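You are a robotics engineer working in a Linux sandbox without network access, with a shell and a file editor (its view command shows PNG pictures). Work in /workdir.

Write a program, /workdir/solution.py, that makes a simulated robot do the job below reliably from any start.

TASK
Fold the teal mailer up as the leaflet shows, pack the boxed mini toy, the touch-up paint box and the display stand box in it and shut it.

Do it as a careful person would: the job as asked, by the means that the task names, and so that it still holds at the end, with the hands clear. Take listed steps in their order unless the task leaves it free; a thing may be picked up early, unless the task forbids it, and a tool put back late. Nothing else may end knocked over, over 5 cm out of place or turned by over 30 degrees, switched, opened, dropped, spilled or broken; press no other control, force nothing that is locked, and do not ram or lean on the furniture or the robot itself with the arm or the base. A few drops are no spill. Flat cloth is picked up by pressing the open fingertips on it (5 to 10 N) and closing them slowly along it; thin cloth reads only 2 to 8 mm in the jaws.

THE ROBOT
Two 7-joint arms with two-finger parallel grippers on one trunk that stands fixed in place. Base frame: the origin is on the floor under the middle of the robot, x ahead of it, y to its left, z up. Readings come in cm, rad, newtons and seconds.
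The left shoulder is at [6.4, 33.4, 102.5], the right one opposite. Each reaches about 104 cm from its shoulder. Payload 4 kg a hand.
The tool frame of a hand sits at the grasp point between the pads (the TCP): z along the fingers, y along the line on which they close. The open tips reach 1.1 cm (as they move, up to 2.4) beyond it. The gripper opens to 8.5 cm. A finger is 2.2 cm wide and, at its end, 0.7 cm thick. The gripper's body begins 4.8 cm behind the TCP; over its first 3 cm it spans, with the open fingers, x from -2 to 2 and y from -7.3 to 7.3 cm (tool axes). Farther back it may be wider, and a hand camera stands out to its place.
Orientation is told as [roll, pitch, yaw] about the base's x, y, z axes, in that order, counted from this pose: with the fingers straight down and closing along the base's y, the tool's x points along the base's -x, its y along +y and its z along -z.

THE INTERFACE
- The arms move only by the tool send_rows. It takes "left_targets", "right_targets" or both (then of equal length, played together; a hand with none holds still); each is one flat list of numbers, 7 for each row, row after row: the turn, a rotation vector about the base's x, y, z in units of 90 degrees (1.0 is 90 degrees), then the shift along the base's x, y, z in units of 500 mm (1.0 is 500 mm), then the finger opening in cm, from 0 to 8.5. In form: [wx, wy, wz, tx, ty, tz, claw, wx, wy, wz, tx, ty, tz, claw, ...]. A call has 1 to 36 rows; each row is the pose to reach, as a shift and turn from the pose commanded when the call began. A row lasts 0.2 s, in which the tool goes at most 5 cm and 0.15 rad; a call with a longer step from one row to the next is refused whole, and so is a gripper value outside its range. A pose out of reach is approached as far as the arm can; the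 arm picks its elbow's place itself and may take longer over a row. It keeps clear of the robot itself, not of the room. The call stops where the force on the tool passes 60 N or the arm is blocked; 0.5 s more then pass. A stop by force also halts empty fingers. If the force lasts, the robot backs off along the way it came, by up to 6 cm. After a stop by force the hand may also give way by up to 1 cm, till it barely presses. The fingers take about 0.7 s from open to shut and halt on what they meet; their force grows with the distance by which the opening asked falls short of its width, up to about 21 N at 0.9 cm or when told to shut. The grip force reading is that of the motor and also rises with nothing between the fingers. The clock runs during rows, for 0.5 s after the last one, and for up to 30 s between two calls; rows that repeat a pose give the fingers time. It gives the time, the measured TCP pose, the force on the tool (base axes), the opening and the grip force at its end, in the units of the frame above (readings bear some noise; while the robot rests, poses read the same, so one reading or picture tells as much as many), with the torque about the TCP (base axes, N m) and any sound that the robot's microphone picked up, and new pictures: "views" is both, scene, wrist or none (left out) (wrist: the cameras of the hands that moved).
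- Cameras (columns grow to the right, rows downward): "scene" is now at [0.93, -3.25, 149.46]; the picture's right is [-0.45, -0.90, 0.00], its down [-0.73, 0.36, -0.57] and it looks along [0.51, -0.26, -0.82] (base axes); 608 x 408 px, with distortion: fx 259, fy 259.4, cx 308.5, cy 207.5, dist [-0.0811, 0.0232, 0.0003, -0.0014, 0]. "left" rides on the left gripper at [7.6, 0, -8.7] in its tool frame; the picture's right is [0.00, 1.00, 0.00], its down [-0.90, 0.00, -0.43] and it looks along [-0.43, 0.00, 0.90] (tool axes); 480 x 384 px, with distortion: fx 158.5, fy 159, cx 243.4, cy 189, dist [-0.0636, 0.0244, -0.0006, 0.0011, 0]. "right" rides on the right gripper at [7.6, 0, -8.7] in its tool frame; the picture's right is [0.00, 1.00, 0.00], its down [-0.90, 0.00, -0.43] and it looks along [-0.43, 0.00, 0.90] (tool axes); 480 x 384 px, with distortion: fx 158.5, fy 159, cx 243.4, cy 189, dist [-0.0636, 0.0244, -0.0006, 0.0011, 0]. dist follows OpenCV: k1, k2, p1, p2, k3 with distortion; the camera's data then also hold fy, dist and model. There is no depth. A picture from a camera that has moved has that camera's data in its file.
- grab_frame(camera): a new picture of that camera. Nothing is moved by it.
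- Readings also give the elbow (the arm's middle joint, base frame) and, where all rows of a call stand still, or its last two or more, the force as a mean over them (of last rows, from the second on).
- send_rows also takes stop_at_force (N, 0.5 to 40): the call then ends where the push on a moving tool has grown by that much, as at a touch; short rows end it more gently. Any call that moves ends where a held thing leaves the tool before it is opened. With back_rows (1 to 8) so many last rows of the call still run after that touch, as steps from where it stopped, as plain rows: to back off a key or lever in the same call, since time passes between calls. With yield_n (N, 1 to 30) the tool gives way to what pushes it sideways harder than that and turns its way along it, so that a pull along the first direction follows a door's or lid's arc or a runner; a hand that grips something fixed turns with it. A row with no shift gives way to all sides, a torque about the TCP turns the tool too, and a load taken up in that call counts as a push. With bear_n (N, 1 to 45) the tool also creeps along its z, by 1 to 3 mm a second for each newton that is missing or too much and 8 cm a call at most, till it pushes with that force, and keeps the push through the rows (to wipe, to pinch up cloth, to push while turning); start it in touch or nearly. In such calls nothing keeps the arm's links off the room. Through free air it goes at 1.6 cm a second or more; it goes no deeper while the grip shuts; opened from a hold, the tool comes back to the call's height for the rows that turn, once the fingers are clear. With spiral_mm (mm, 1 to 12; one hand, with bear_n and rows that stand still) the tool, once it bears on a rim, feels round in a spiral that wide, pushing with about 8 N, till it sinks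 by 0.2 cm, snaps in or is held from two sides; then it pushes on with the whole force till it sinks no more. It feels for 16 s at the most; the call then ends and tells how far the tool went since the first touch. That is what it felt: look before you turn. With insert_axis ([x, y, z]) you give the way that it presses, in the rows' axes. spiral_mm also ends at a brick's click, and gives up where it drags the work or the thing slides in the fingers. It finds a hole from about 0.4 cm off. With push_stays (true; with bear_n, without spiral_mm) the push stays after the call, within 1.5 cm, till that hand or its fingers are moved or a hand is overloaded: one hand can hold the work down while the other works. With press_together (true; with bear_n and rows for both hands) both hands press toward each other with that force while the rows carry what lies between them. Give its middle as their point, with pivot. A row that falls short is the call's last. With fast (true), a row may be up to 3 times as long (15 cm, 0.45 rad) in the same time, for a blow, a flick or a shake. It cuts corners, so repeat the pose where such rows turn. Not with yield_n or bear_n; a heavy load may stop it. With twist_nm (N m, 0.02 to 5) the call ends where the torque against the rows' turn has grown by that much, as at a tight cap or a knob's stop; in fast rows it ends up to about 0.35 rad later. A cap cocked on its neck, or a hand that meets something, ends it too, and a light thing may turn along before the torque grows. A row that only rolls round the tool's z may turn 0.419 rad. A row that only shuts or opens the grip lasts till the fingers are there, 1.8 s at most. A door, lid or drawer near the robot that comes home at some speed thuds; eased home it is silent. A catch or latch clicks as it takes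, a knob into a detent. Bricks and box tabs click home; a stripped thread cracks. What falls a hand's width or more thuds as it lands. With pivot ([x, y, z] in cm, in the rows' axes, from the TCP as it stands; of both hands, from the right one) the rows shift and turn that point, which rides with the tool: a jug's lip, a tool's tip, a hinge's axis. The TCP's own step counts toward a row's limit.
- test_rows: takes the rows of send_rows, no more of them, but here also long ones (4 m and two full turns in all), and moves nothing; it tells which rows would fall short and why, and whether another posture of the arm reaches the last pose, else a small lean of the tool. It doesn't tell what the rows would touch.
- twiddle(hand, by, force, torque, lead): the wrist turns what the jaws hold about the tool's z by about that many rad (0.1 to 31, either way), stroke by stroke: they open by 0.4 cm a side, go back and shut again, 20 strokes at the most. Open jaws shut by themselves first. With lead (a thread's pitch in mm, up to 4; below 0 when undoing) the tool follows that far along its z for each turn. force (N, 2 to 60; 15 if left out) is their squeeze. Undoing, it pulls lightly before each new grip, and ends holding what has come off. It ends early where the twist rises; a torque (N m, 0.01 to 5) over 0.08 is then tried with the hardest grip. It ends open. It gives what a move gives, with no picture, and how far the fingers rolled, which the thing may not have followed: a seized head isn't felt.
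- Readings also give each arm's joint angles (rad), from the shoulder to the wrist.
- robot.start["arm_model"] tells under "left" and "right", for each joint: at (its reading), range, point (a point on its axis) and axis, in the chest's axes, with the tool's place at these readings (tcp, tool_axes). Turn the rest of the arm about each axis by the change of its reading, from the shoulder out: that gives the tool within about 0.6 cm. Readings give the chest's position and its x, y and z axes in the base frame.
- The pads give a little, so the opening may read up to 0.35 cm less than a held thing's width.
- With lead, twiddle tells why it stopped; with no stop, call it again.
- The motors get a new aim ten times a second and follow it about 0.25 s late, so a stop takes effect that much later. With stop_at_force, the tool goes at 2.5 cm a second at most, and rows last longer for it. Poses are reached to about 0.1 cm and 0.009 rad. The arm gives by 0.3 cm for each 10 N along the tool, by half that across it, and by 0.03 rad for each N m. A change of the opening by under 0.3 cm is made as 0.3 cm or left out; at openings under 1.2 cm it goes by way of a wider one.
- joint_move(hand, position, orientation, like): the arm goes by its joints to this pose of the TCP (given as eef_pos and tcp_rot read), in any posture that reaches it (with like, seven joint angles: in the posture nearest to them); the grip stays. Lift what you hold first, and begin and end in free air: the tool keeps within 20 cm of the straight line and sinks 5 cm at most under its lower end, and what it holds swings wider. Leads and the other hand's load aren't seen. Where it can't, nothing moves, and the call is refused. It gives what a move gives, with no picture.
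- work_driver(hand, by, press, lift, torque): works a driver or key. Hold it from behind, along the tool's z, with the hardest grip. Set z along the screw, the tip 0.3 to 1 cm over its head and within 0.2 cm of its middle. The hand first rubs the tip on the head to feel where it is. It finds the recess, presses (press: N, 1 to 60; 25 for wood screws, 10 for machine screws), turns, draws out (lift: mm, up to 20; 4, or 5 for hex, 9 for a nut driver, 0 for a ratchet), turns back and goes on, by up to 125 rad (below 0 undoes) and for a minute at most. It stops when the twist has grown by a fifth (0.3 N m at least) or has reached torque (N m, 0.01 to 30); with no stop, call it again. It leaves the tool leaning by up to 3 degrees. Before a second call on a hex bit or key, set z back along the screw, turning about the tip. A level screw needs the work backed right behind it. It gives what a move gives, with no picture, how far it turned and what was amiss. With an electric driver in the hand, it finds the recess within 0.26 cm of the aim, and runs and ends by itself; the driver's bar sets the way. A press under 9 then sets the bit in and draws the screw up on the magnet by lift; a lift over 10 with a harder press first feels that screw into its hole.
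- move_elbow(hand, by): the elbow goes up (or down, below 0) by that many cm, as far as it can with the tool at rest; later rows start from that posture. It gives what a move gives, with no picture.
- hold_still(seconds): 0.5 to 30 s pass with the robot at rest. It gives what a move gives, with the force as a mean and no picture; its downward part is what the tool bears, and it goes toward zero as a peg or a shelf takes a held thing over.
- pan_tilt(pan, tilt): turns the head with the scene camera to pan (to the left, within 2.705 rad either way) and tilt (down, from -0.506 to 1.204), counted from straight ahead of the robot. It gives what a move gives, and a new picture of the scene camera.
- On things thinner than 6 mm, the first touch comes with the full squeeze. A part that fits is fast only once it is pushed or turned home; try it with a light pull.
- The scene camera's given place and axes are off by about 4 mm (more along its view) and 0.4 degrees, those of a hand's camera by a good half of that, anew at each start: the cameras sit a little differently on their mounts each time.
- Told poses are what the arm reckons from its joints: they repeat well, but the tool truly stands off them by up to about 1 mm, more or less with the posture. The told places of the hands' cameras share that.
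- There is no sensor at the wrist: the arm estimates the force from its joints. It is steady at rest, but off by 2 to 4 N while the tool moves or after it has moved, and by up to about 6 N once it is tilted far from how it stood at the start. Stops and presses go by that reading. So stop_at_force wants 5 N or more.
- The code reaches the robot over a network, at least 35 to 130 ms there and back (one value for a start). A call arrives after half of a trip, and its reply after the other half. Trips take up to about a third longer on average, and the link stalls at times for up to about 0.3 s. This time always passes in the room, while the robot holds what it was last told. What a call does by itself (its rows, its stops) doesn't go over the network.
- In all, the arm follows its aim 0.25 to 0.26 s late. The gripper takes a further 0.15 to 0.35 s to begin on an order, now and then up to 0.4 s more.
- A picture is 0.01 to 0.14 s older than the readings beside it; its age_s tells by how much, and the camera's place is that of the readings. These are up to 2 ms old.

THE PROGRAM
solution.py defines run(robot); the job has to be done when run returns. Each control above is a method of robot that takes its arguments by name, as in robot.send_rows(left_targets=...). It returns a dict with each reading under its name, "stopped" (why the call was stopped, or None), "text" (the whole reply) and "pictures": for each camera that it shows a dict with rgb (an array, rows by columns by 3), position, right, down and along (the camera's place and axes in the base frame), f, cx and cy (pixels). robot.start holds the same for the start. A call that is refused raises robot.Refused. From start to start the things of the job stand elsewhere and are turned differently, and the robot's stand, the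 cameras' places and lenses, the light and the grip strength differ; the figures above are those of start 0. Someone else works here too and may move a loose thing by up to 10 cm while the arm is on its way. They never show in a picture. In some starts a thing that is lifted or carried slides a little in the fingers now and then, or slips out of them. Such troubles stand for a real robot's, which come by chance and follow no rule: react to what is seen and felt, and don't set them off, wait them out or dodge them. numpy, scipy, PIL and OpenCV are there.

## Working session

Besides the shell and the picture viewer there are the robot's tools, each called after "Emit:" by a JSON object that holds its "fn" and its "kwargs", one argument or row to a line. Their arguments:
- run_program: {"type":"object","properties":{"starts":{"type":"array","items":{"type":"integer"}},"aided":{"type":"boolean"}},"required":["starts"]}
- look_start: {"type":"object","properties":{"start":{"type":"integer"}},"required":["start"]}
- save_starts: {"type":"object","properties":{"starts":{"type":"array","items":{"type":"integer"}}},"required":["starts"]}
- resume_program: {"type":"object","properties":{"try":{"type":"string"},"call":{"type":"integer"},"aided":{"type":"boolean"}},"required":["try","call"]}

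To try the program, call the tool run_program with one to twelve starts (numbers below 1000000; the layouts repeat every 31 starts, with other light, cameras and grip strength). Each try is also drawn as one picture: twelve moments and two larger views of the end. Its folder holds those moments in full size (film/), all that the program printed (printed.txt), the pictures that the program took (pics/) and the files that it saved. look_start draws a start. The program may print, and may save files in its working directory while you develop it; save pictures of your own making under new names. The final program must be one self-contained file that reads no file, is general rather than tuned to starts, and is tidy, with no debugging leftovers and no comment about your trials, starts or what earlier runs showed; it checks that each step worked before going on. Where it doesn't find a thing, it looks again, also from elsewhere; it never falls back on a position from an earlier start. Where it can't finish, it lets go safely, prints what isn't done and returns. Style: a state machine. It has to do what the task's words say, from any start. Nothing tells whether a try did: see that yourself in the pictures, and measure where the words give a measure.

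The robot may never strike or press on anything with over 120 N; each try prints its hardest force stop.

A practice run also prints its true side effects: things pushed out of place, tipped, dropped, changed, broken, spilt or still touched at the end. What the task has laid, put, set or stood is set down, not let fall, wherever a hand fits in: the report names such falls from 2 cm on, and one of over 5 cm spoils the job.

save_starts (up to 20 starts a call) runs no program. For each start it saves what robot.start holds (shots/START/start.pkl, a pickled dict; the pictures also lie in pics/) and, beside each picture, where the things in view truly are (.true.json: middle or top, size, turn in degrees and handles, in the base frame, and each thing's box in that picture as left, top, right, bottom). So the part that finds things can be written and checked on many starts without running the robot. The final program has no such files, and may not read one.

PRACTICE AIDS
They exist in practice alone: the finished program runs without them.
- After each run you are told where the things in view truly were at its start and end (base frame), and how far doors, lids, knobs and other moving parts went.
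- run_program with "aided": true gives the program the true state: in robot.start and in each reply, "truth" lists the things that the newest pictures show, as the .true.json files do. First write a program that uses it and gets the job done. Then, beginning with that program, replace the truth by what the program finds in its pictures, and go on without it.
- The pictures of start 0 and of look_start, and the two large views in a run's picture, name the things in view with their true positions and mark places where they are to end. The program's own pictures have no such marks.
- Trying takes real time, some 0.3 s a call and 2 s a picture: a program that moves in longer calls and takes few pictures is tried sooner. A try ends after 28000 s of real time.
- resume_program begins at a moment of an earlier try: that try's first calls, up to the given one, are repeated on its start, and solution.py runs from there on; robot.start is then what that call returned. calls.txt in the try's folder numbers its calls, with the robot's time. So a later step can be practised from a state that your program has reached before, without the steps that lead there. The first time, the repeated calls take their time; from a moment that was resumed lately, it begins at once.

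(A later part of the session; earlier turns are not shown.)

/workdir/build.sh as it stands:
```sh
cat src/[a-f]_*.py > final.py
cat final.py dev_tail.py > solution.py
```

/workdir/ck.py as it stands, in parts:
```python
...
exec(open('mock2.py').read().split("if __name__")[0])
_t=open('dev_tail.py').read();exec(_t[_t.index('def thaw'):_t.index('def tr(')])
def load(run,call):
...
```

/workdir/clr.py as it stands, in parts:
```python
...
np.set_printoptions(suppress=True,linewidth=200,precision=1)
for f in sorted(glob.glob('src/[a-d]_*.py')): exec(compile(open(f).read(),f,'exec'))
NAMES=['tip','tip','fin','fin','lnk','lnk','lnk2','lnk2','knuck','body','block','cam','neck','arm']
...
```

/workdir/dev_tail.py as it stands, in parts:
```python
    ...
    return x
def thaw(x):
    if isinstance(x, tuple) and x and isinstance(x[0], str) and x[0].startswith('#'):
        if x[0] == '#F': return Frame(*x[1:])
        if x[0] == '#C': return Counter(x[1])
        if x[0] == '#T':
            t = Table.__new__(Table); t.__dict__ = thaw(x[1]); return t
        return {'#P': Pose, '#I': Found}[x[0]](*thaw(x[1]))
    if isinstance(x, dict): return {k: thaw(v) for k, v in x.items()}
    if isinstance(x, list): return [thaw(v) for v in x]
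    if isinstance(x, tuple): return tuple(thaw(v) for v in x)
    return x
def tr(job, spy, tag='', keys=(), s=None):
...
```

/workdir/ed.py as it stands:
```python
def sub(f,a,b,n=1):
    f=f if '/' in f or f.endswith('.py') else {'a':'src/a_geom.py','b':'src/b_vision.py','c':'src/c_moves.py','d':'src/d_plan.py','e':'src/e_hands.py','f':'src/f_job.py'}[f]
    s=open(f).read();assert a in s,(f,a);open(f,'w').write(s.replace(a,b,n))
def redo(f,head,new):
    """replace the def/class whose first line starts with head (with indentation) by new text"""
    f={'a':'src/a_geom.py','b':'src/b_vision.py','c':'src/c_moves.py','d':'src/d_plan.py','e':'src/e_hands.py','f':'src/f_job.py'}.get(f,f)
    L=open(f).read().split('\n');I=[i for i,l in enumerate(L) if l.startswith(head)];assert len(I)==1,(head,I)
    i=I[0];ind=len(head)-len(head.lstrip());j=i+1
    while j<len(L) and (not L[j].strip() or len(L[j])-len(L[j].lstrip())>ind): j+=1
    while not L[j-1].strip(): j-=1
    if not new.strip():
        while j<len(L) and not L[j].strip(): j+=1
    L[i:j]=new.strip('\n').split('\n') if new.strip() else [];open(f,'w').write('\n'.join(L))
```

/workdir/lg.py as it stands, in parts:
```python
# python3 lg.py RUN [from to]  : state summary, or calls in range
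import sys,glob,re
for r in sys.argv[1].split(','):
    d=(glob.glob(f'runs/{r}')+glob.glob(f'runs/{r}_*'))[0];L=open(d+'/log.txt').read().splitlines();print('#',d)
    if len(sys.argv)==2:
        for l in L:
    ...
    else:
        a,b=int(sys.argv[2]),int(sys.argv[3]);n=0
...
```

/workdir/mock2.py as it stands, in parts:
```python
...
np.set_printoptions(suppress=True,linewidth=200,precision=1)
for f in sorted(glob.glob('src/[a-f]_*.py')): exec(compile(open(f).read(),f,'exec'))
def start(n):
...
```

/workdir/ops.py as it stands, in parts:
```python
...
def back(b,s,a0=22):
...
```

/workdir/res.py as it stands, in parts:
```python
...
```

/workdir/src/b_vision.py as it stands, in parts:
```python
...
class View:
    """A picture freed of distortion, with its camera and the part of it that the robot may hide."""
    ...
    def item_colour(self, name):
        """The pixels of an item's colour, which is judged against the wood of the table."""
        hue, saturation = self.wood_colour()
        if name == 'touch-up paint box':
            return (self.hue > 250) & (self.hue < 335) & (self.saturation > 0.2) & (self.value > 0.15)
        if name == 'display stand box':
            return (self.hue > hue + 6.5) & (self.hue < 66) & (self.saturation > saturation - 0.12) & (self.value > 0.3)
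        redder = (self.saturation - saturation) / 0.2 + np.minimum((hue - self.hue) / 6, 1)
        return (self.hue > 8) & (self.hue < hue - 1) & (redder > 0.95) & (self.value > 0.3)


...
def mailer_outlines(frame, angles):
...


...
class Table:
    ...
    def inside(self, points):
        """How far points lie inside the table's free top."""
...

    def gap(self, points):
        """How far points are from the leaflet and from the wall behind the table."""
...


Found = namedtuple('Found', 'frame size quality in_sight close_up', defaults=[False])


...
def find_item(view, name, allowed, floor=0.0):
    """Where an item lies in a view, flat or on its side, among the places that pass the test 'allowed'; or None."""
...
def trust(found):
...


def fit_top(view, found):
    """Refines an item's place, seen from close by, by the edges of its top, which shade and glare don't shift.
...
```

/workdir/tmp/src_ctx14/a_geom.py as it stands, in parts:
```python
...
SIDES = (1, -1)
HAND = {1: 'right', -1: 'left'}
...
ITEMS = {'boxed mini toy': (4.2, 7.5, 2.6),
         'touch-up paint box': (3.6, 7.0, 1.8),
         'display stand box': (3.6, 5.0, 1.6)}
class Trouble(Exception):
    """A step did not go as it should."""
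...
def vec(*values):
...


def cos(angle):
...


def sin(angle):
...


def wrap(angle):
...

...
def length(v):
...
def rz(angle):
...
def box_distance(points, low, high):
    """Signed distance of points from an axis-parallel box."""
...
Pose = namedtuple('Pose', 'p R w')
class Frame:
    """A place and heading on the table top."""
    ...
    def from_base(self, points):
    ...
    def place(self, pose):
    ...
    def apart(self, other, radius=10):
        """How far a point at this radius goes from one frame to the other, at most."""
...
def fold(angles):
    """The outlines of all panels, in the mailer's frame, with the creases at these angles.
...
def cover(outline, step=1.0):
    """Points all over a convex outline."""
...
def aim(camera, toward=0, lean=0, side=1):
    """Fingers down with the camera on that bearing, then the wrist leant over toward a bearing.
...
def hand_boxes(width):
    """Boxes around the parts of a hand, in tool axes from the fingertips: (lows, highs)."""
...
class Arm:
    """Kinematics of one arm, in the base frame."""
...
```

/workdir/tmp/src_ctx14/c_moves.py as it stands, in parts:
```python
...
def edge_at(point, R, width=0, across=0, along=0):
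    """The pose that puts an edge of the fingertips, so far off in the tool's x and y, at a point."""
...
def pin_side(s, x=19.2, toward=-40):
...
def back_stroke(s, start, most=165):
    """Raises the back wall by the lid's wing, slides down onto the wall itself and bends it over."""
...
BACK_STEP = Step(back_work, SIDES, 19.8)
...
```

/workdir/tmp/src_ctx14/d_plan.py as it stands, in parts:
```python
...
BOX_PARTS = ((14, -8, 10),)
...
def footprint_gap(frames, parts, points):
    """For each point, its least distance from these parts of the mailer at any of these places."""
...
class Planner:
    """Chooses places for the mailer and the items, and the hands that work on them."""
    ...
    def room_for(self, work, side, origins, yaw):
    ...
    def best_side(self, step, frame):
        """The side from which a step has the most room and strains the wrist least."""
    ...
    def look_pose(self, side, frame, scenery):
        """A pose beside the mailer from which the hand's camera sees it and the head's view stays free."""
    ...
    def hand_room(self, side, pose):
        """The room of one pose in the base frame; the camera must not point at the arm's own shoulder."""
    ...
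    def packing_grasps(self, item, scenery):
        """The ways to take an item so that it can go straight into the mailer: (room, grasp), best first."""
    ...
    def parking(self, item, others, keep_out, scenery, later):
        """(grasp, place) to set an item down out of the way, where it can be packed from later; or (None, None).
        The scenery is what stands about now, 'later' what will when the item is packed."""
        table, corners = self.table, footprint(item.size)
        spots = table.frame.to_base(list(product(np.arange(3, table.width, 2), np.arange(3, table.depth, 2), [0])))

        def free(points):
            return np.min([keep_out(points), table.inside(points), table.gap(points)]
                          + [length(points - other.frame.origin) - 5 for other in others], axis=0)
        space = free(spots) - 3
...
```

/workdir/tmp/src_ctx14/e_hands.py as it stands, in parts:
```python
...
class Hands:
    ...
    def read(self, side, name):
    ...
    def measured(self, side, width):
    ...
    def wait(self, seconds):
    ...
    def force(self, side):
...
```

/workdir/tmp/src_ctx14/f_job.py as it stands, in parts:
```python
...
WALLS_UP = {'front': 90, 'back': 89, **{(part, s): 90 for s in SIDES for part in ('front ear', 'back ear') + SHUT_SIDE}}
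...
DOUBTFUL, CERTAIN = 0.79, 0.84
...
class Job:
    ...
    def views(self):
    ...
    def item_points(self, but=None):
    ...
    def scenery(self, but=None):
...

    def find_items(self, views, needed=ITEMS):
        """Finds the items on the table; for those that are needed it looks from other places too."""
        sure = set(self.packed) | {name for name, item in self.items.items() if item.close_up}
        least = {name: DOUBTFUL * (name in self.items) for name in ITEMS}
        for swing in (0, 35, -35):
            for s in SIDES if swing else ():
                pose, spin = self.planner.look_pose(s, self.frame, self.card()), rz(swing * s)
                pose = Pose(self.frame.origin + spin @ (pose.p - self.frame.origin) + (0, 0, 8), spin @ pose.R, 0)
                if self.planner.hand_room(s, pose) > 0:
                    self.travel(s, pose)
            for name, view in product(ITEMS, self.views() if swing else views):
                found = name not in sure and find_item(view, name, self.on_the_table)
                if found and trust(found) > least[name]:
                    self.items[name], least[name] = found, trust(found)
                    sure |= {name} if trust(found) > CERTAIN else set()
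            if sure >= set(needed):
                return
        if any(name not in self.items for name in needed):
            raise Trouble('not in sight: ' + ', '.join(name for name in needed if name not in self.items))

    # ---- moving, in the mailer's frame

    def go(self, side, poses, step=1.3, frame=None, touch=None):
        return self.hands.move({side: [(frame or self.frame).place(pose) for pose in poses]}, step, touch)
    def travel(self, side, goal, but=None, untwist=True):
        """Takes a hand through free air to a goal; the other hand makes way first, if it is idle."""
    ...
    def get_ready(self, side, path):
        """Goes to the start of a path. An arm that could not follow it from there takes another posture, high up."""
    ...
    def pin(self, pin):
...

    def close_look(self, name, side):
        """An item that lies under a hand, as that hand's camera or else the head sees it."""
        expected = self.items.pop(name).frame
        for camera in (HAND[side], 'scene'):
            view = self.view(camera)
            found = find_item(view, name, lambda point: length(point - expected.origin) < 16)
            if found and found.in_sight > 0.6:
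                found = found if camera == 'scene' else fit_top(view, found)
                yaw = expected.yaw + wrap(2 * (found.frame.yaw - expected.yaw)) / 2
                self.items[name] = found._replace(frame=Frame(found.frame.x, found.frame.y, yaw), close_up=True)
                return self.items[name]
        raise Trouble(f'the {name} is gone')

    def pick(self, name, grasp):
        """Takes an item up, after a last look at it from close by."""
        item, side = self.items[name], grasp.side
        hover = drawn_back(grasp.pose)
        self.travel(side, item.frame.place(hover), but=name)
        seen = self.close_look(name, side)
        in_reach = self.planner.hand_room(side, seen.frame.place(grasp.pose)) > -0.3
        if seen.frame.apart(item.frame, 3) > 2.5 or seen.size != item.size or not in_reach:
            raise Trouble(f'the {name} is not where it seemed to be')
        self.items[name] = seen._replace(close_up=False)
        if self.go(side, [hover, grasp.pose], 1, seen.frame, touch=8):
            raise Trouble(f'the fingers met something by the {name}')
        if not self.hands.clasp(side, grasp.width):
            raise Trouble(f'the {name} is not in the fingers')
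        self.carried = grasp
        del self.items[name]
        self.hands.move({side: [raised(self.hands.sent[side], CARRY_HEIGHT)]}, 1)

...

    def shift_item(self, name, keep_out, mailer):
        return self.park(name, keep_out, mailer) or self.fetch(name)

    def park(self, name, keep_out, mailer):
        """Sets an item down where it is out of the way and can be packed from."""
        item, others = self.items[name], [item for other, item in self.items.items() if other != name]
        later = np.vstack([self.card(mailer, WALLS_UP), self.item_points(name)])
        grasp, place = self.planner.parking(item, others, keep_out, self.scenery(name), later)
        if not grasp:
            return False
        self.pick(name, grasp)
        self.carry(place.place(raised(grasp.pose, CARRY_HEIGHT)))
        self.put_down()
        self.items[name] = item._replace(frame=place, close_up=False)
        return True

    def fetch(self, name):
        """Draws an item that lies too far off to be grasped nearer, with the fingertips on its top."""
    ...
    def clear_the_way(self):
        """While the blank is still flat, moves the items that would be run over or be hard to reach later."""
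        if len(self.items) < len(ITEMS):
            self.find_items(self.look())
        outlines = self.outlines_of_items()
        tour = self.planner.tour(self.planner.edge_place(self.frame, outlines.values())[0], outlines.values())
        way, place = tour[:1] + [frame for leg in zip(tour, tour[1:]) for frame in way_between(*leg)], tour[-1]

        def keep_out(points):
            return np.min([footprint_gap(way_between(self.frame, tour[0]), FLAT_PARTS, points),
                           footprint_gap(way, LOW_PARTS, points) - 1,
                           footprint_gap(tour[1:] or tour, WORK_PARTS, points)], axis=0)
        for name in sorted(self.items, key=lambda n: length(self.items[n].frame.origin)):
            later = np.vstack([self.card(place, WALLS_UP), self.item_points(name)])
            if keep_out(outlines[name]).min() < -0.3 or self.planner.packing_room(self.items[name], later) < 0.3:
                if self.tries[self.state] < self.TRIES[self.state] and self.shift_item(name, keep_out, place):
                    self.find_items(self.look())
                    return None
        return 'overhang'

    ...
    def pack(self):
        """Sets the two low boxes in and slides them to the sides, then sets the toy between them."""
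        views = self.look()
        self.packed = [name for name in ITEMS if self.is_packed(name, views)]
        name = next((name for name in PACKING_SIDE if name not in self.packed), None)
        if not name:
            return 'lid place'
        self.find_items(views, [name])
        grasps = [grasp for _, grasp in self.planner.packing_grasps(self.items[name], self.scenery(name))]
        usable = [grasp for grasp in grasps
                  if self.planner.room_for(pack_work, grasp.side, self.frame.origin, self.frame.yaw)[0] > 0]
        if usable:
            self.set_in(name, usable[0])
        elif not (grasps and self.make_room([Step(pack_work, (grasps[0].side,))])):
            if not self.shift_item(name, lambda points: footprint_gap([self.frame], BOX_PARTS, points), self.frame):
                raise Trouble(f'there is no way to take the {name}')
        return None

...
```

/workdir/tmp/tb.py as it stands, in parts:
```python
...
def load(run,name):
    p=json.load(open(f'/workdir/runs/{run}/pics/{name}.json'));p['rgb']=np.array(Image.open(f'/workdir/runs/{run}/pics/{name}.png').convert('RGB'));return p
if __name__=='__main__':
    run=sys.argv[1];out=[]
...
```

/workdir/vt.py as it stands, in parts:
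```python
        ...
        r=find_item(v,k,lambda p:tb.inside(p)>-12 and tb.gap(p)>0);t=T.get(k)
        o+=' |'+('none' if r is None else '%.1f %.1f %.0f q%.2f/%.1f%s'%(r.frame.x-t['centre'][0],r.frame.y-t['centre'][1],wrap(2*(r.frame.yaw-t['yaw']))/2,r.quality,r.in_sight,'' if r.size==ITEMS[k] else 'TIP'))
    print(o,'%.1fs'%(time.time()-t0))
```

View /workdir/v.png

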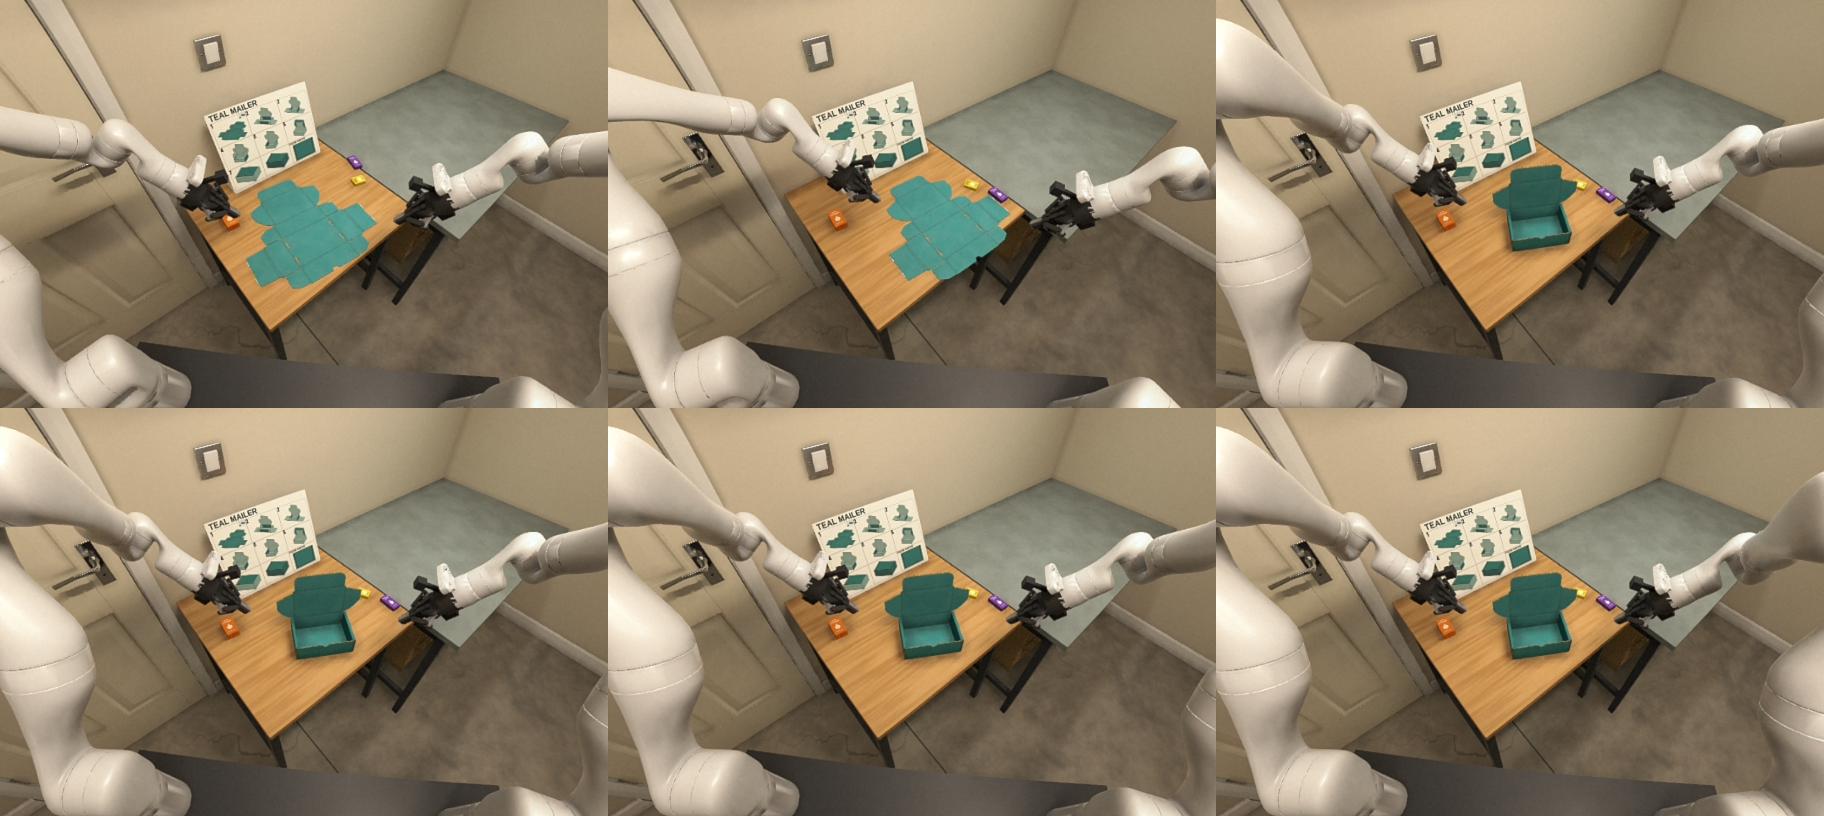

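```bash
cd /workdir && cat > tmp/r170.py <<'E'
import os,sys,json,glob,pickle
os.chdir('/workdir');import numpy as np
np.set_printoptions(suppress=True,linewidth=200,precision=2)
for f in sorted(glob.glob('src/[a-f]_*.py')): exec(compile(open(f).read(),f,'exec'))
from PIL import Image
src=open('dev_tail.py').read();exec(src[src.index('def thaw'):src.index('def tr(')])
def load(run,name):
    p=json.load(open(f'runs/{run}/pics/{name}.json'));p['rgb']=np.array(Image.open(f'runs/{run}/pics/{name}.png').convert('RGB'));return p
c=pickle.load(open('runs/074_start170/ckpt.pkl','rb'));m=c[sorted(c)[3]];J=thaw(m['job'])
arms={s:Arm(m['start'],HAND[s]) for s in SIDES};P=Planner(arms,J['table'])
frame=Frame(56.5,0.7,-75);angles=dict(WALLS_UP,lid=0)
card=np.vstack([cover(o) for o in mailer_outlines(frame,angles)])
if __name__=='__main__':
  print('pack room',[P.room_for(pack_work,s,frame.origin,frame.yaw) for s in SIDES])
  names=sorted(x[:-4] for x in os.listdir('runs/073_start170/pics') if x.endswith('.png'))
  for n in names:
    if int(n[:3])<286 or int(n[:3])>360: continue
    cam=n[4:];v=View(load('073_start170',n),[],cam,J['mounts'][cam])
    r=find_item(v,'display stand box',lambda p:J['table'].inside(p)>-25 and J['table'].gap(p)>0)
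    if r is None: print(n,None);continue
    print(n,'%.1f %.1f %.0f'%(r.frame.x,r.frame.y,r.frame.yaw),r.size,'trust %.2f'%trust(r),[(g.side,round(x,2)) for x,g in P.packing_grasps(r,card)],[round(P.hand_room(1,r.frame.place(Pose(vec(0,0,.7),aim(h,h+180,22),5.8))),2) for h in (90,270)])
E
OMP_NUM_THREADS=1 python3 tmp/r170.py
```

```text
pack room [array([21.48]), array([17.41])]
286_right 80.6 -13.9 159 (3.6, 5.0, 1.6) trust 0.98 [(1, np.float64(1.73)), (1, np.float64(1.76))] [np.float64(-12.4), np.float64(1.73)]
287_left 80.3 -14.6 161 (3.6, 5.0, 1.6) trust 0.94 [(1, np.float64(1.85)), (1, np.float64(1.87))] [np.float64(-11.62), np.float64(1.85)]
288_scene 80.1 -14.1 1 (3.6, 5.0, 1.6) trust 0.96 [] [np.float64(-2.33), np.float64(-7.93)]
289_right 80.5 -13.9 158 (3.6, 5.0, 1.6) trust 0.98 [(1, np.float64(2.1)), (1, np.float64(2.13))] [np.float64(-12.54), np.float64(2.1)]
290_left 80.3 -14.7 161 (3.6, 5.0, 1.6) trust 0.95 [(1, np.float64(1.8)), (1, np.float64(1.83))] [np.float64(-11.65), np.float64(1.81)]
292_right 80.2 -14.4 159 (3.6, 5.0, 1.6) trust 0.99 [(1, np.float64(2.23)), (1, np.float64(2.26))] [np.float64(-11.84), np.float64(2.23)]
310_scene 80.2 -14.0 -2 (3.6, 5.0, 1.6) trust 0.97 [] [np.float64(-1.66), np.float64(-8.75)]
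311_right 80.4 -13.9 161 (3.6, 5.0, 1.6) trust 0.98 [(1, np.float64(1.7)), (1, np.float64(1.72))] [np.float64(-12.08), np.float64(1.7)]
312_left 80.2 -14.6 163 (3.6, 5.0, 1.6) trust 0.93 [(1, np.float64(1.6)), (1, np.float64(1.62))] [np.float64(-11.27), np.float64(1.6)]
314_right 80.1 -14.3 161 (3.6, 5.0, 1.6) trust 0.99 [(1, np.float64(2.1)), (1, np.float64(2.12))] [np.float64(-11.58), np.float64(2.1)]
332_scene 80.2 -14.0 -1 (3.6, 5.0, 1.6) trust 0.97 [] [np.float64(-1.89), np.float64(-8.54)]
333_right 81.6 -14.3 72 (3.6, 5.0, 1.6) trust 0.84 [(1, 3), (1, 3)] [np.float64(-16.29), np.float64(4.61)]
334_left 80.3 -14.6 159 (3.6, 5.0, 1.6) trust 0.95 [(1, np.float64(2.26)), (1, np.float64(2.29))] [np.float64(-11.95), np.float64(2.26)]
336_right 80.1 -14.4 160 (3.6, 5.0, 1.6) trust 0.99 [(1, np.float64(2.29)), (1, np.float64(2.31))] [np.float64(-11.74), np.float64(2.29)]
354_scene 80.3 -14.1 170 (3.6, 5.0, 1.6) trust 0.96 [] [np.float64(-10.22), np.float64(-0.2)]
355_right 81.9 -14.2 69 (3.6, 5.0, 1.6) trust 0.83 [(1, 3), (1, 3)] [np.float64(-16.14), np.float64(3.84)]
356_left 80.3 -14.5 161 (3.6, 5.0, 1.6) trust 0.96 [(1, np.float64(1.83)), (1, np.float64(1.86))] [np.float64(-11.72), np.float64(1.83)]
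358_right 80.1 -14.3 160 (3.6, 5.0, 1.6) trust 0.99 [(1, np.float64(2.19)), (1, np.float64(2.22))] [np.float64(-11.78), np.float64(2.19)]
```

```bash
cd /workdir && cat > tmp/p2.py <<'E'
from ed import *
sub('b',"""Found = namedtuple('Found', 'frame size quality in_sight close_up', defaults=[False])
""","""# An item as it was found; its source is 'far look', 'close look' or 'set down'.
Found = namedtuple('Found', 'frame size quality in_sight source', defaults=['far look'])


def headed_like(found, item):
    \"\"\"An item looks the same when turned half round, so it is given the heading nearer to the known one.\"\"\"
    yaw = item.frame.yaw + wrap(2 * (found.frame.yaw - item.frame.yaw)) / 2
    return found._replace(frame=Frame(found.frame.x, found.frame.y, yaw))


def lie_alike(found, item, slack):
    return found.size == item.size and headed_like(found, item).frame.apart(item.frame, 3) < slack
""")
redo('f','    def find_items(self','''    def find_items(self, views, needed=ITEMS):
        """Finds the items on the table; for those that are needed it looks from other places too.
        Where an item shows about as a hand has set it down, the hand knows its place better."""
        sure = set(self.packed) | {name for name, item in self.items.items() if item.source == 'close look'}
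        least = {name: DOUBTFUL * (name in self.items) for name in ITEMS}
        placed = {name: item for name, item in self.items.items() if item.source == 'set down'}
        for swing in (0, 35, -35):
            for s in SIDES if swing else ():
                pose, spin = self.planner.look_pose(s, self.frame, self.card()), rz(swing * s)
                pose = Pose(self.frame.origin + spin @ (pose.p - self.frame.origin) + (0, 0, 8), spin @ pose.R, 0)
                if self.planner.hand_room(s, pose) > 0:
                    self.travel(s, pose)
            for name, view in product(ITEMS, self.views() if swing else views):
                found = name not in sure and find_item(view, name, self.on_the_table)
                if found and trust(found) > least[name]:
                    self.items[name] = placed[name] if name in placed and lie_alike(found, placed[name], 3) else found
                    least[name] = trust(found)
                    sure |= {name} if trust(found) > CERTAIN else set()
            if sure >= set(needed):
                return
        if any(name not in self.items for name in needed):
            raise Trouble('not in sight: ' + ', '.join(name for name in needed if name not in self.items))
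''')
redo('f','    def close_look(self','''    def close_look(self, name, side):
        """An item that lies under a hand, as that hand's camera or else the head sees it."""
        expected = self.items.pop(name)
        for camera in (HAND[side], 'scene'):
            view = self.view(camera)
            found = find_item(view, name, lambda point: length(point - expected.frame.origin) < 16)
            if found and found.in_sight > 0.6:
                found = found if camera == 'scene' else fit_top(view, found)
                self.items[name] = headed_like(found, expected)._replace(source='close look')
                return self.items[name]
        raise Trouble(f'the {name} is gone')
''')
sub('f',"if seen.frame.apart(item.frame, 3) > 2.5 or seen.size != item.size or not in_reach:","if not (in_reach and lie_alike(seen, item, 2.5)):")
sub('f',"seen._replace(close_up=False)","seen._replace(source='far look')")
sub('f',"item._replace(frame=place, close_up=False)","item._replace(frame=place, source='set down')")
sub('f','''    def shift_item(self, name, keep_out, mailer):
        return self.park(name, keep_out, mailer) or self.fetch(name)

    def park(self, name, keep_out, mailer):
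        """Sets an item down where it is out of the way and can be packed from."""
''','''    def shift_item(self, name, keep_out, later):
        return self.park(name, keep_out, later) or self.fetch(name)

    def park(self, name, keep_out, later):
        """Sets an item down where it is out of the way and can be packed from, amid the later scenery."""
''')
sub('f',"""        later = np.vstack([self.card(mailer, WALLS_UP), self.item_points(name)])
        grasp, place""","""        grasp, place""")
sub('f',"self.shift_item(name, keep_out, place)","self.shift_item(name, keep_out, later)")
sub('f',"""            if not self.shift_item(name, lambda points: footprint_gap([self.frame], BOX_PARTS, points), self.frame):
""","""            if not self.shift_item(name, partial(footprint_gap, [self.frame], BOX_PARTS), self.scenery(name)):
""")
E
PYTHONPATH=. python3 tmp/p2.py; grep -n close_up src/*.py *.py
python3 lg.py 074_start154 85 125 all | cut -c1-170
cat > tmp/e_wing.py <<'E'
def experiment(job, spy):
    K=['back','lid',('wing',-1),('back ear',-1),'front']
    s = job.planner.best_side(BACK_STEP, job.frame)
    job.pin(pin_side(-s))
    st = back_stroke(s, job.angles['back'], 171)
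    job.get_ready(s, st.out+st.back)
    def say(tag):
        tr(job,spy,tag,K); h=job.hands
        print('     ',f1(job.frame.from_base(h.measured(s,0).p)-job.frame.from_base(h.sent[s].p)),f1(h.force(s)@job.frame.R,0))
    say('start')
    job.go(s, st.out[1:7], 1.8); say('o6')
    for i,p in enumerate(st.out[7:]):
        job.go(s,[p],1.8); say(f'o{i+7}')
    job.hands.wait(5); say('held')
    for i,p in enumerate(st.back[:6]):
        job.go(s,[p],2); say(f'b{i}')
    job.go(s,st.back[6:],2); say('end')
E
python3 res.py 074_start154 102 x:tmp/e_wing.py
```

```text
final.py:681:Found = namedtuple('Found', 'frame size quality in_sight close_up', defaults=[False])
final.py:1658:        sure = set(self.packed) | {name for name, item in self.items.items() if item.close_up}
final.py:1811:                self.items[name] = found._replace(frame=Frame(found.frame.x, found.frame.y, yaw), close_up=True)
final.py:1824:        self.items[name] = seen._replace(close_up=False)
final.py:1868:        self.items[name] = item._replace(frame=place, close_up=False)
solution.py:681:Found = namedtuple('Found', 'frame size quality in_sight close_up', defaults=[False])
solution.py:1658:        sure = set(self.packed) | {name for name, item in self.items.items() if item.close_up}
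solution.py:1811:                self.items[name] = found._replace(frame=Frame(found.frame.x, found.frame.y, yaw), close_up=True)
solution.py:1824:        self.items[name] = seen._replace(close_up=False)
solution.py:1868:        self.items[name] = item._replace(frame=place, close_up=False)
# runs/074_start154
  85 make_room>carry_mailer>hold_front_wall>approach>get_ready>travel>follow l3 p[-3.8 -6.6 8.5] F[0 -0 -0] w4.49
  87 make_room>carry_mailer>hold_front_wall l6 p[-3.7 -6.2 4.0] F[1 -2 0] w0.29
  88 make_room>carry_mailer>hold_front_wall>grip l5 p[-3.7 -6.2 4.0] F[0 -0 2] w0.29
  89 make_room>carry_mailer l17 p[-4.9 4.7 4.0] F[1 -2 2] w0.29
  90 make_room>carry_mailer>release_front_wall l10 p[-3.7 -6.6 10.0] F[2 0 -0] w4.51
  91 make_room>carry_mailer>look>stand_by>travel>follow l15 p[-21.8 3.2 17.0] F[3 0 2] w0.00
  92 make_room>carry_mailer>look>stand_by>travel>follow r12 p[19.3 -10.4 17.0] F[2 1 -1] w0.00
  96 make_room>carry_mailer>look>settle>get_ready>travel>follow r27 p[2.8 3.7 5.7] F[3 1 -1] w0.00
  97 make_room>carry_mailer>look>settle r9 p[2.8 3.7 0.9] F[4 0 6] w0.00
  98 make_room>carry_mailer>look>settle>lift r2 p[2.9 3.7 6.0] F[3 2 -1] w0.00
  99 make_room>carry_mailer>look>stand_by>travel>follow r9 p[19.4 -10.5 17.0] F[2 1 -0] w0.00
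== work place 80-102 t204 M(53.1 -3.8 -76) err[-0.1 0.1] 0.5 front=82/81 back=28/28 feR=0/-11 feL=0/-11
  103 pin>go>follow r9 p[18.4 0.7 9.9] F[-0 0 1] w6.55
  105 pin>approach>get_ready>travel>follow r4 p[18.5 0.7 1.3] F[1 2 1] w6.55
  106 pin>press r4 p[18.4 0.6 0.8] F[0 -1 31] w6.91 g11.8
  107 stroke>get_ready>travel>follow l7 p[-17.1 13.4 15.6] F[1 -2 2] w0.00
  108 stroke>get_ready>travel>follow l7 p[-12.8 22.8 11.1] F[2 -0 1] w0.00
  109 stroke>get_ready>travel>follow l2 p[-12.7 22.9 5.5] F[3 -1 0] w0.00
  111 stroke l28 p[-2.8 2.5 3.4] F[-2 7 31] w0.00
  112 stroke>wait r0 p[18.4 0.5 0.8] F[-0 -1 30] w6.96 g11.8 l0 p[-2.8 1.9 2.4] F[2 3 16] w0.00
  113 stroke l21 p[-12.7 13.1 16.3] F[1 -2 -0] w0.00
  114 lift r2 p[18.4 0.3 4.8] F[1 1 -1] w6.53 stopped in row 2 (right hand): the held thing left the tool; the commanded pose is now the measured one
  115 lift r1 p[18.4 0.2 5.0] F[2 2 -1] w6.53
  116 look>stand_by>travel>follow r10 p[19.3 -10.5 17.0] F[2 2 -1] w0.00
  117 look>stand_by>travel>follow l6 p[-21.8 3.3 17.0] F[3 -1 3] w0.00
== back wall 102-120 t244 M(53.0 -3.9 -75) err[-0.1 0.1] 1.1 front=76/74 back=93/92 feR=0/-11 beR=0/-28 feL=0/-11 beL=0/-28
  121 pin>go>follow l7 p[-16.1 -0.0 10.0] F[2 -1 2] w6.48
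  122 pin>go>follow l1 p[-16.2 -0.0 10.0] F[2 -1 1] w6.48
  124 pin>approach>get_ready>travel>follow l4 p[-16.1 -0.0 1.4] F[2 0 1] w6.48
  125 pin>press l4 p[-16.2 -0.1 0.7] F[0 -4 37] w6.91 g14.1
runs/074_start154 102 work place
```

Emit:
{"fn": "resume_program", "kwargs": {
  "try": "074_start154",
  "call": 102,
  "aided": true
}}

```text
start 154: the program ran to its end; ended at 246 s after 65 calls; force stops 0; side effects: mailer right inner is still touched; picture: runs/080_start154/film.png
truly, at the start (base frame, cm): teal mailer middle [54.6, -2.5, 74.1], turned -35.0 degrees; boxed mini toy middle [56.1, 30.0, 75.3], turned -165.0 degrees; teal mailer inside top [54.8, -2.2, 74.3], turned -35.0 degrees; touch-up paint box middle [76.7, -24.7, 74.9], turned -116.0 degrees; display stand box middle [80.5, -6.8, 74.8], turned -128.0 degrees; teal mailer left back ear middle [50.3, 11.8, 74.1], turned to 0.0 degrees (shut 90.0, open 0.0); teal mailer left inner wall middle [38.8, 8.7, 74.1], turned to 0.0 degrees (shut 90.0, open 0.0); teal mailer left wall top middle [41.6, 6.8, 74.1], turned to 0.0 degrees (shut 90.0, open 0.0); teal mailer left outer wall middle [44.4, 4.7, 74.1], turned to 0.0 degrees (shut 90.0, open 0.0); teal mailer right front ear middle [58.9, -16.8, 74.1], turned to -0.0 degrees (shut 90.0, open 0.0); teal mailer front wall middle [49.2, -10.1, 74.1], turned to 0.0 degrees (shut 90.0, open 0.0); teal mailer left lid wing middle [56.8, 18.7, 74.1], turned to 0.0 degrees (shut 90.0, open 0.0); teal mailer left front ear middle [39.7, -3.2, 74.1], turned to -0.0 degrees (shut 90.0, open 0.0); teal mailer back wall middle [60.0, 5.1, 74.1], turned to -0.0 degrees (shut 90.0, open 0.0); teal mailer right outer wall middle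 [64.8, -9.8, 74.1], turned to 0.0 degrees (shut 90.0, open 0.0); teal mailer right wall top middle [67.6, -11.8, 74.1], turned to 0.0 degrees (shut 90.0, open 0.0)
truly, at the end (base frame, cm): teal mailer middle [52.5, -4.1, 74.2], turned -74.0 degrees; boxed mini toy middle [56.1, 30.0, 75.3], turned -165.0 degrees; teal mailer inside top [52.9, -4.0, 74.3], turned -74.0 degrees; touch-up paint box middle [76.7, -24.7, 74.9], turned -116.0 degrees; display stand box middle [77.1, -4.5, 74.8], turned -123.0 degrees; teal mailer right inner wall middle [57.9, -22.8, 74.1], turned to 0.4 degrees (shut 90.0, open 0.0); teal mailer right wall top middle [56.9, -19.5, 74.1], turned to -0.3 degrees (shut 90.0, open 0.0); teal mailer right outer wall middle [56.0, -16.1, 74.2], turned to -0.0 degrees (shut 90.0, open 0.0); teal mailer left lid wing middle [56.0, 7.8, 86.5], turned to 1.5 degrees (shut 90.0, open 0.0); teal mailer right back ear middle [62.5, -13.4, 77.1], turned to -14.1 degrees (shut 90.0, open 0.0); teal mailer right front ear middle [48.9, -17.3, 77.1], turned to -10.6 degrees (shut 90.0, open 0.0); teal mailer right lid wing middle [61.9, -12.4, 86.5], turned to 0.0 degrees (shut 90.0, open 0.0); teal mailer tuck flap middle [59.3, -2.2, 95.2], turned to -0.0 degrees (shut 90.0, open 0.0); teal mailer lid middle [59.0, -2.3, 86.4], turned to 1.3 degrees (shut 90.0, open 0.0); teal mailer left back ear middle [56.0, 9.0, 77.1], turned to -14.1 degrees (shut 90.0, open 0.0); teal mailer back wall middle [58.6, -2.4, 77.3], turned to 86.7 degrees (shut 90.0, open 0.0)
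truly, parts that move: teal mailer left back ear turns from 90 (shut) to 0 (open) degrees: 0 at the start, -34.2 to 0.1 on the way, -14.1 at the end; teal mailer left inner wall turns from 90 (shut) to 0 (open) degrees: 0 at the start, 0 to 0 on the way, -0 at the end; teal mailer left wall top turns from 90 (shut) to 0 (open) degrees: 0 at the start, 0 to 0 on the way, 0 at the end; teal mailer left outer wall turns from 90 (shut) to 0 (open) degrees: 0 at the start, 0 to 2.3 on the way, 0 at the end; teal mailer right front ear turns from 90 (shut) to 0 (open) degrees: -0 at the start, -24.9 to -0 on the way, -10.6 at the end; teal mailer front wall turns from 90 (shut) to 0 (open) degrees: 0 at the start, 0 to 145.4 on the way, 80.6 at the end; teal mailer left lid wing turns from 90 (shut) to 0 (open) degrees: 0 at the start, 0 to 8.8 on the way, 1.5 at the end; teal mailer left front ear turns from 90 (shut) to 0 (open) degrees: -0 at the start, -24.9 to -0 on the way, -10.6 at the end
start    113 d[0.1 -0.1]-0.5 back=nan lid=-0.3 wL=0.3 beL=0.1 front=80.6
      [0.0 0.0 0.1] [2 -1 2]
o6       117 d[0.2 -0.7]1.5 back=nan lid=6.7 wL=8.5 beL=0.1 front=nan tilt1
      [-0.0 0.1 0.0] [2 2 1]
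o7       121 d[0.2 -0.7]1.5 back=nan lid=6.7 wL=7.9 beL=0.1 front=nan
      [0.0 0.1 0.1] [1 1 1]
o8       125 d[0.2 -0.7]1.5 back=nan lid=6.5 wL=8.8 beL=0.1 front=nan
      [-0.0 0.1 0.1] [2 2 2]
o9       129 d[0.2 -0.7]1.5 back=nan lid=6.3 wL=6.1 beL=0.1 front=nan
      [-0.0 0.1 0.0] [1 0 2]
o10      133 d[0.2 -0.7]1.5 back=nan lid=5.1 wL=1.5 beL=0.1 front=nan
      [-0.1 0.1 -0.0] [-0 0 4]
o11      135 d[0.2 -0.7]1.5 back=135.4 lid=3.8 wL=1.4 beL=-1.0 front=80.6
      [-0.1 0.1 0.1] [-0 1 4]
o12      137 d[0.2 -0.7]1.5 back=136.1 lid=1.1 wL=1.4 beL=-2.4 front=80.6
      [-0.0 0.1 0.1] [0 1 6]
o13      139 d[0.2 -0.7]1.5 back=141.6 lid=1.1 wL=1.4 beL=-7.8 front=80.6
      [0.1 1.0 1.7] [-1 7 28]
held     141 d[0.2 -0.7]1.5 back=150.1 lid=1.1 wL=1.4 beL=-34.2 front=80.6
      [0.1 0.6 1.2] [0 5 20]
b0       143 d[0.2 -0.7]1.5 back=138.6 lid=1.2 wL=1.4 beL=-14.1 front=80.6
      [-0.0 0.1 -0.0] [1 1 -1]
b1       147 d[0.2 -0.7]1.5 back=132.5 lid=0.6 wL=1.4 beL=-14.1 front=nan
      [-0.1 0.0 0.0] [2 2 1]
b2       151 d[0.2 -0.7]1.5 back=124.7 lid=1.1 wL=1.4 beL=-14.1 front=nan
      [-0.1 0.0 0.1] [2 -0 1]
b3       155 d[0.2 -0.7]1.5 back=nan lid=1.3 wL=1.4 beL=-14.1 front=nan
      [-0.1 0.0 0.0] [4 1 2]
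b4       159 d[0.2 -0.7]1.5 back=nan lid=1.3 wL=1.8 beL=-14.1 front=nan
      [-0.1 0.0 -0.0] [2 -1 1]
b5       163 d[0.2 -0.7]1.5 back=nan lid=1.3 wL=1.5 beL=-14.1 front=nan
      [-0.0 0.0 -0.0] [2 -1 2]
end      167 d[0.2 -0.7]1.5 back=86.7 lid=1.3 wL=1.5 beL=-14.1 front=nan
      [0.0 -0.0 0.1] [1 -1 0]
```

```bash
cd /workdir; cat > tmp/wg.py <<'E'
import glob,numpy as np,os
os.chdir('/workdir')
np.set_printoptions(suppress=True,linewidth=200,precision=2)
for f in sorted(glob.glob('src/[a-d]_*.py')): exec(compile(open(f).read(),f,'exec'))
def contact(pose,wing=6,lid=5):
    # smallest back angle at which card is clear of the hand (coming from large angles)
    names=['back','lid','flap',('wing',1)];flat=fold({})
    F=np.vstack([cover(flat[n],0.25) for n in names]);L=sum([[n]*len(cover(flat[n],0.25)) for n in names],[])
    lo,hi=hand_boxes(0)
    for a in np.arange(165,10,-1.):
        o=fold({'back':a,'lid':lid,('wing',1):wing})
        P=np.vstack([cover(o[n],0.25) for n in names])
        if len(P)!=len(F): 
            P=P[:len(F)] if len(P)>len(F) else np.vstack([P,P[-1:].repeat(len(F)-len(P),0)])
        d=box_distance(((P-pose.p)@pose.R)[:,None],lo,hi)
        if d.min()<0.125:
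            i,b=np.unravel_index(d.argmin(),d.shape);x,r=F[i,0],F[i,1]-6.15
            fl=[k for k,n in enumerate(L) if n=='flap']
            return 'back %3.0f at x%.1f r%.1f box%d ratio %.2f flapgap %.1f'%(a,x,r,b,max(0,x-8.2)/r,d[fl].min())
    return 'free'
if __name__=='__main__':
    st=back_stroke(1,28,171)
    for p in st.out[:-1]+st.back[1:]: print(p.p,contact(p),' | ',contact(p._replace(p=p.p+(-.8,0,0))),' | ',contact(p._replace(p=p.p+(.8,0,0))))
E
OMP_NUM_THREADS=1 python3 tmp/wg.py
```

```text
[12.67 22.9   5.28] free  |  free  |  free
[12.67 19.61  4.08] back  44 at x13.6 r13.2 box7 ratio 0.41 flapgap 1.5  |  back  53 at x13.6 r13.5 box8 ratio 0.40 flapgap 0.5  |  back  35 at x13.6 r12.7 box5 ratio 0.42 flapgap 3.6
[12.67 18.26  7.15] back  56 at x13.6 r13.5 box7 ratio 0.40 flapgap 1.6  |  back  63 at x13.6 r14.5 box8 ratio 0.37 flapgap 1.1  |  back  47 at x13.6 r13.7 box5 ratio 0.39 flapgap 3.5
[12.67 16.19  9.75] back  60 at x12.9 r15.7 box5 ratio 0.30 flapgap 2.7  |  back  60 at x12.4 r15.9 box5 ratio 0.27 flapgap 2.2  |  back  49 at x13.6 r14.5 box3 ratio 0.37 flapgap 3.6
[12.67 13.52 11.75] back  62 at x13.6 r15.5 box3 ratio 0.35 flapgap 3.4  |  back  63 at x13.4 r15.5 box3 ratio 0.33 flapgap 3.0  |  back  62 at x13.6 r15.0 box3 ratio 0.36 flapgap 3.7
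[12.67 10.41 13.02] back  74 at x13.4 r15.5 box3 ratio 0.33 flapgap 3.2  |  back  75 at x12.2 r15.9 box3 ratio 0.25 flapgap 3.4  |  back  74 at x13.6 r15.0 box3 ratio 0.36 flapgap 3.6
[12.67  7.05 13.48] back  87 at x12.7 r14.3 box3 ratio 0.31 flapgap 3.2  |  back  87 at x12.0 r14.6 box3 ratio 0.26 flapgap 2.8  |  back  87 at x13.1 r14.2 box3 ratio 0.34 flapgap 3.6
[12.67  3.64 13.12] back 101 at x13.3 r14.0 box3 ratio 0.37 flapgap 4.3  |  back 101 at x13.2 r13.8 box3 ratio 0.36 flapgap 3.9  |  back 100 at x13.3 r14.5 box3 ratio 0.35 flapgap 4.5
[12.67  0.37 11.94] back 115 at x13.2 r14.2 box3 ratio 0.35 flapgap 5.1  |  back 116 at x12.9 r13.0 box3 ratio 0.36 flapgap 2.5  |  back 114 at x13.6 r13.5 box3 ratio 0.40 flapgap 3.1
[ 9.98 -1.01 10.75] back 123 at x11.8 r12.6 box1 ratio 0.29 flapgap 1.4  |  back 124 at x10.7 r13.0 box1 ratio 0.19 flapgap 1.8  |  back 123 at x12.2 r12.3 box1 ratio 0.32 flapgap 1.5
[ 6.48 -0.93  8.16] back 133 at x7.3 r11.1 box1 ratio 0.00 flapgap 2.8  |  back 133 at x6.7 r11.0 box1 ratio 0.00 flapgap 2.6  |  back 133 at x8.2 r11.0 box1 ratio 0.00 flapgap 3.1
[3.98 0.67 5.45] back 140 at x4.4 r8.0 box1 ratio 0.00 flapgap 4.3  |  back 140 at x3.6 r8.0 box1 ratio 0.00 flapgap 4.3  |  back 140 at x5.4 r8.0 box1 ratio 0.00 flapgap 3.7
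[2.98 2.4  3.6 ] back 145 at x4.0 r5.5 box1 ratio 0.00 flapgap 6.7  |  back 145 at x3.2 r5.5 box1 ratio 0.00 flapgap 6.7  |  back 145 at x4.8 r5.4 box1 ratio 0.00 flapgap 6.8
[3.98 1.03 5.87] back 136 at x4.6 r8.0 box1 ratio 0.00 flapgap 3.8  |  back 136 at x3.6 r8.0 box1 ratio 0.00 flapgap 3.7  |  back 136 at x5.4 r8.0 box1 ratio 0.00 flapgap 3.6
[ 6.48 -0.08  8.93] back 127 at x7.3 r11.1 box1 ratio 0.00 flapgap 2.1  |  back 127 at x6.7 r11.0 box1 ratio 0.00 flapgap 1.9  |  back 127 at x8.4 r11.1 box1 ratio 0.01 flapgap 2.3
[ 9.98  0.11 11.51] back 117 at x11.2 r14.0 box3 ratio 0.22 flapgap 2.3  |  back 118 at x10.0 r13.0 box1 ratio 0.14 flapgap 1.8  |  back 117 at x12.0 r14.0 box3 ratio 0.27 flapgap 3.0
[12.67  2.21 12.71] back 107 at x13.6 r14.0 box3 ratio 0.39 flapgap 4.8  |  back 108 at x13.2 r13.8 box3 ratio 0.36 flapgap 4.3  |  back 106 at x13.6 r13.5 box3 ratio 0.40 flapgap 3.2
[12.67  5.83 13.45] back  92 at x12.7 r14.3 box3 ratio 0.31 flapgap 3.2  |  back  92 at x12.1 r14.2 box3 ratio 0.28 flapgap 2.8  |  back  92 at x13.1 r14.2 box3 ratio 0.34 flapgap 3.6
[12.67  9.47 13.24] back  78 at x13.6 r14.7 box3 ratio 0.37 flapgap 2.8  |  back  78 at x13.6 r15.5 box3 ratio 0.35 flapgap 2.4  |  back  77 at x13.6 r15.5 box3 ratio 0.35 flapgap 4.2
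[12.67 11.78 12.57] back  69 at x13.4 r15.5 box3 ratio 0.33 flapgap 3.3  |  back  70 at x12.2 r15.9 box3 ratio 0.25 flapgap 3.4  |  back  69 at x13.6 r15.0 box3 ratio 0.36 flapgap 3.6
[12.67 13.15 16.33] free  |  free  |  free
```

```bash
cd /workdir && cat > tmp/wg2.py <<'E'
__name__='x'
exec(open('/workdir/tmp/wg.py').read())
def behind(s, angle, radius=14):
    x=np.interp(angle,(60,90,118),(11.7,9.7,9))
    point = (x * s, 6.15 + radius * cos(angle) + 0.9 * sin(angle), radius * sin(angle) - 0.2 * cos(angle))
    return edge_at(point, aim(180, 0, 28, s), across=1.1)
def on_wall(angle, x, radius,s=1):
    point = (x * s, 6.85 + radius * cos(angle) + 0.13 * sin(angle), radius * sin(angle) - 0.13 * cos(angle))
    return edge_at(point, aim(180, 25, 25, s), across=-1.1)
for p in [behind(1,a) for a in (62,76,90,104,118)]+[on_wall(128,10,12.5),on_wall(128,9.5,12),on_wall(132,8.5,11.5)]: print(p.p,contact(p),' | ',contact(p._replace(p=p.p+(-.8,0,0))),' | ',contact(p._replace(p=p.p+(.8,0,0))))
E
OMP_NUM_THREADS=1 python3 tmp/wg2.py
```

```text
[12.54 13.52 11.75] back  62 at x13.4 r15.5 box3 ratio 0.33 flapgap 3.3  |  back  63 at x13.1 r15.6 box3 ratio 0.32 flapgap 3.0  |  back  62 at x13.6 r15.0 box3 ratio 0.36 flapgap 3.6
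[11.6  10.41 13.02] back  75 at x12.0 r16.0 box3 ratio 0.23 flapgap 3.3  |  back  75 at x11.1 r16.0 box3 ratio 0.18 flapgap 2.9  |  back  74 at x13.1 r15.6 box3 ratio 0.32 flapgap 3.1
[10.67  7.05 13.48] back  88 at x10.2 r14.6 box3 ratio 0.14 flapgap 2.8  |  back  88 at x9.4 r14.6 box3 ratio 0.08 flapgap 2.3  |  back  88 at x11.0 r14.7 box3 ratio 0.19 flapgap 3.2
[10.32  3.64 13.12] back 102 at x11.7 r13.8 box3 ratio 0.25 flapgap 2.7  |  back 102 at x10.7 r13.9 box3 ratio 0.18 flapgap 1.9  |  back 101 at x12.0 r14.0 box3 ratio 0.27 flapgap 3.5
[ 9.97  0.37 11.94] back 116 at x12.1 r13.7 box3 ratio 0.29 flapgap 1.9  |  back 117 at x10.5 r14.0 box3 ratio 0.16 flapgap 1.6  |  back 116 at x12.7 r13.5 box3 ratio 0.33 flapgap 2.0
[ 8.98 -0.7  10.35] back 124 at x10.3 r13.2 box1 ratio 0.16 flapgap 1.6  |  back 124 at x8.7 r13.6 box1 ratio 0.03 flapgap 1.9  |  back 123 at x11.6 r12.1 box1 ratio 0.28 flapgap 1.1
[ 8.48 -0.4   9.96] back 124 at x9.1 r13.1 box1 ratio 0.07 flapgap 1.8  |  back 125 at x8.7 r12.9 box1 ratio 0.04 flapgap 2.3  |  back 124 at x10.8 r12.4 box1 ratio 0.21 flapgap 1.2
[ 7.48 -0.71  9.05] back 129 at x8.5 r11.5 box1 ratio 0.03 flapgap 2.6  |  back 129 at x7.6 r11.6 box1 ratio 0.00 flapgap 2.4  |  back 129 at x9.3 r11.5 box1 ratio 0.09 flapgap 2.9
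```

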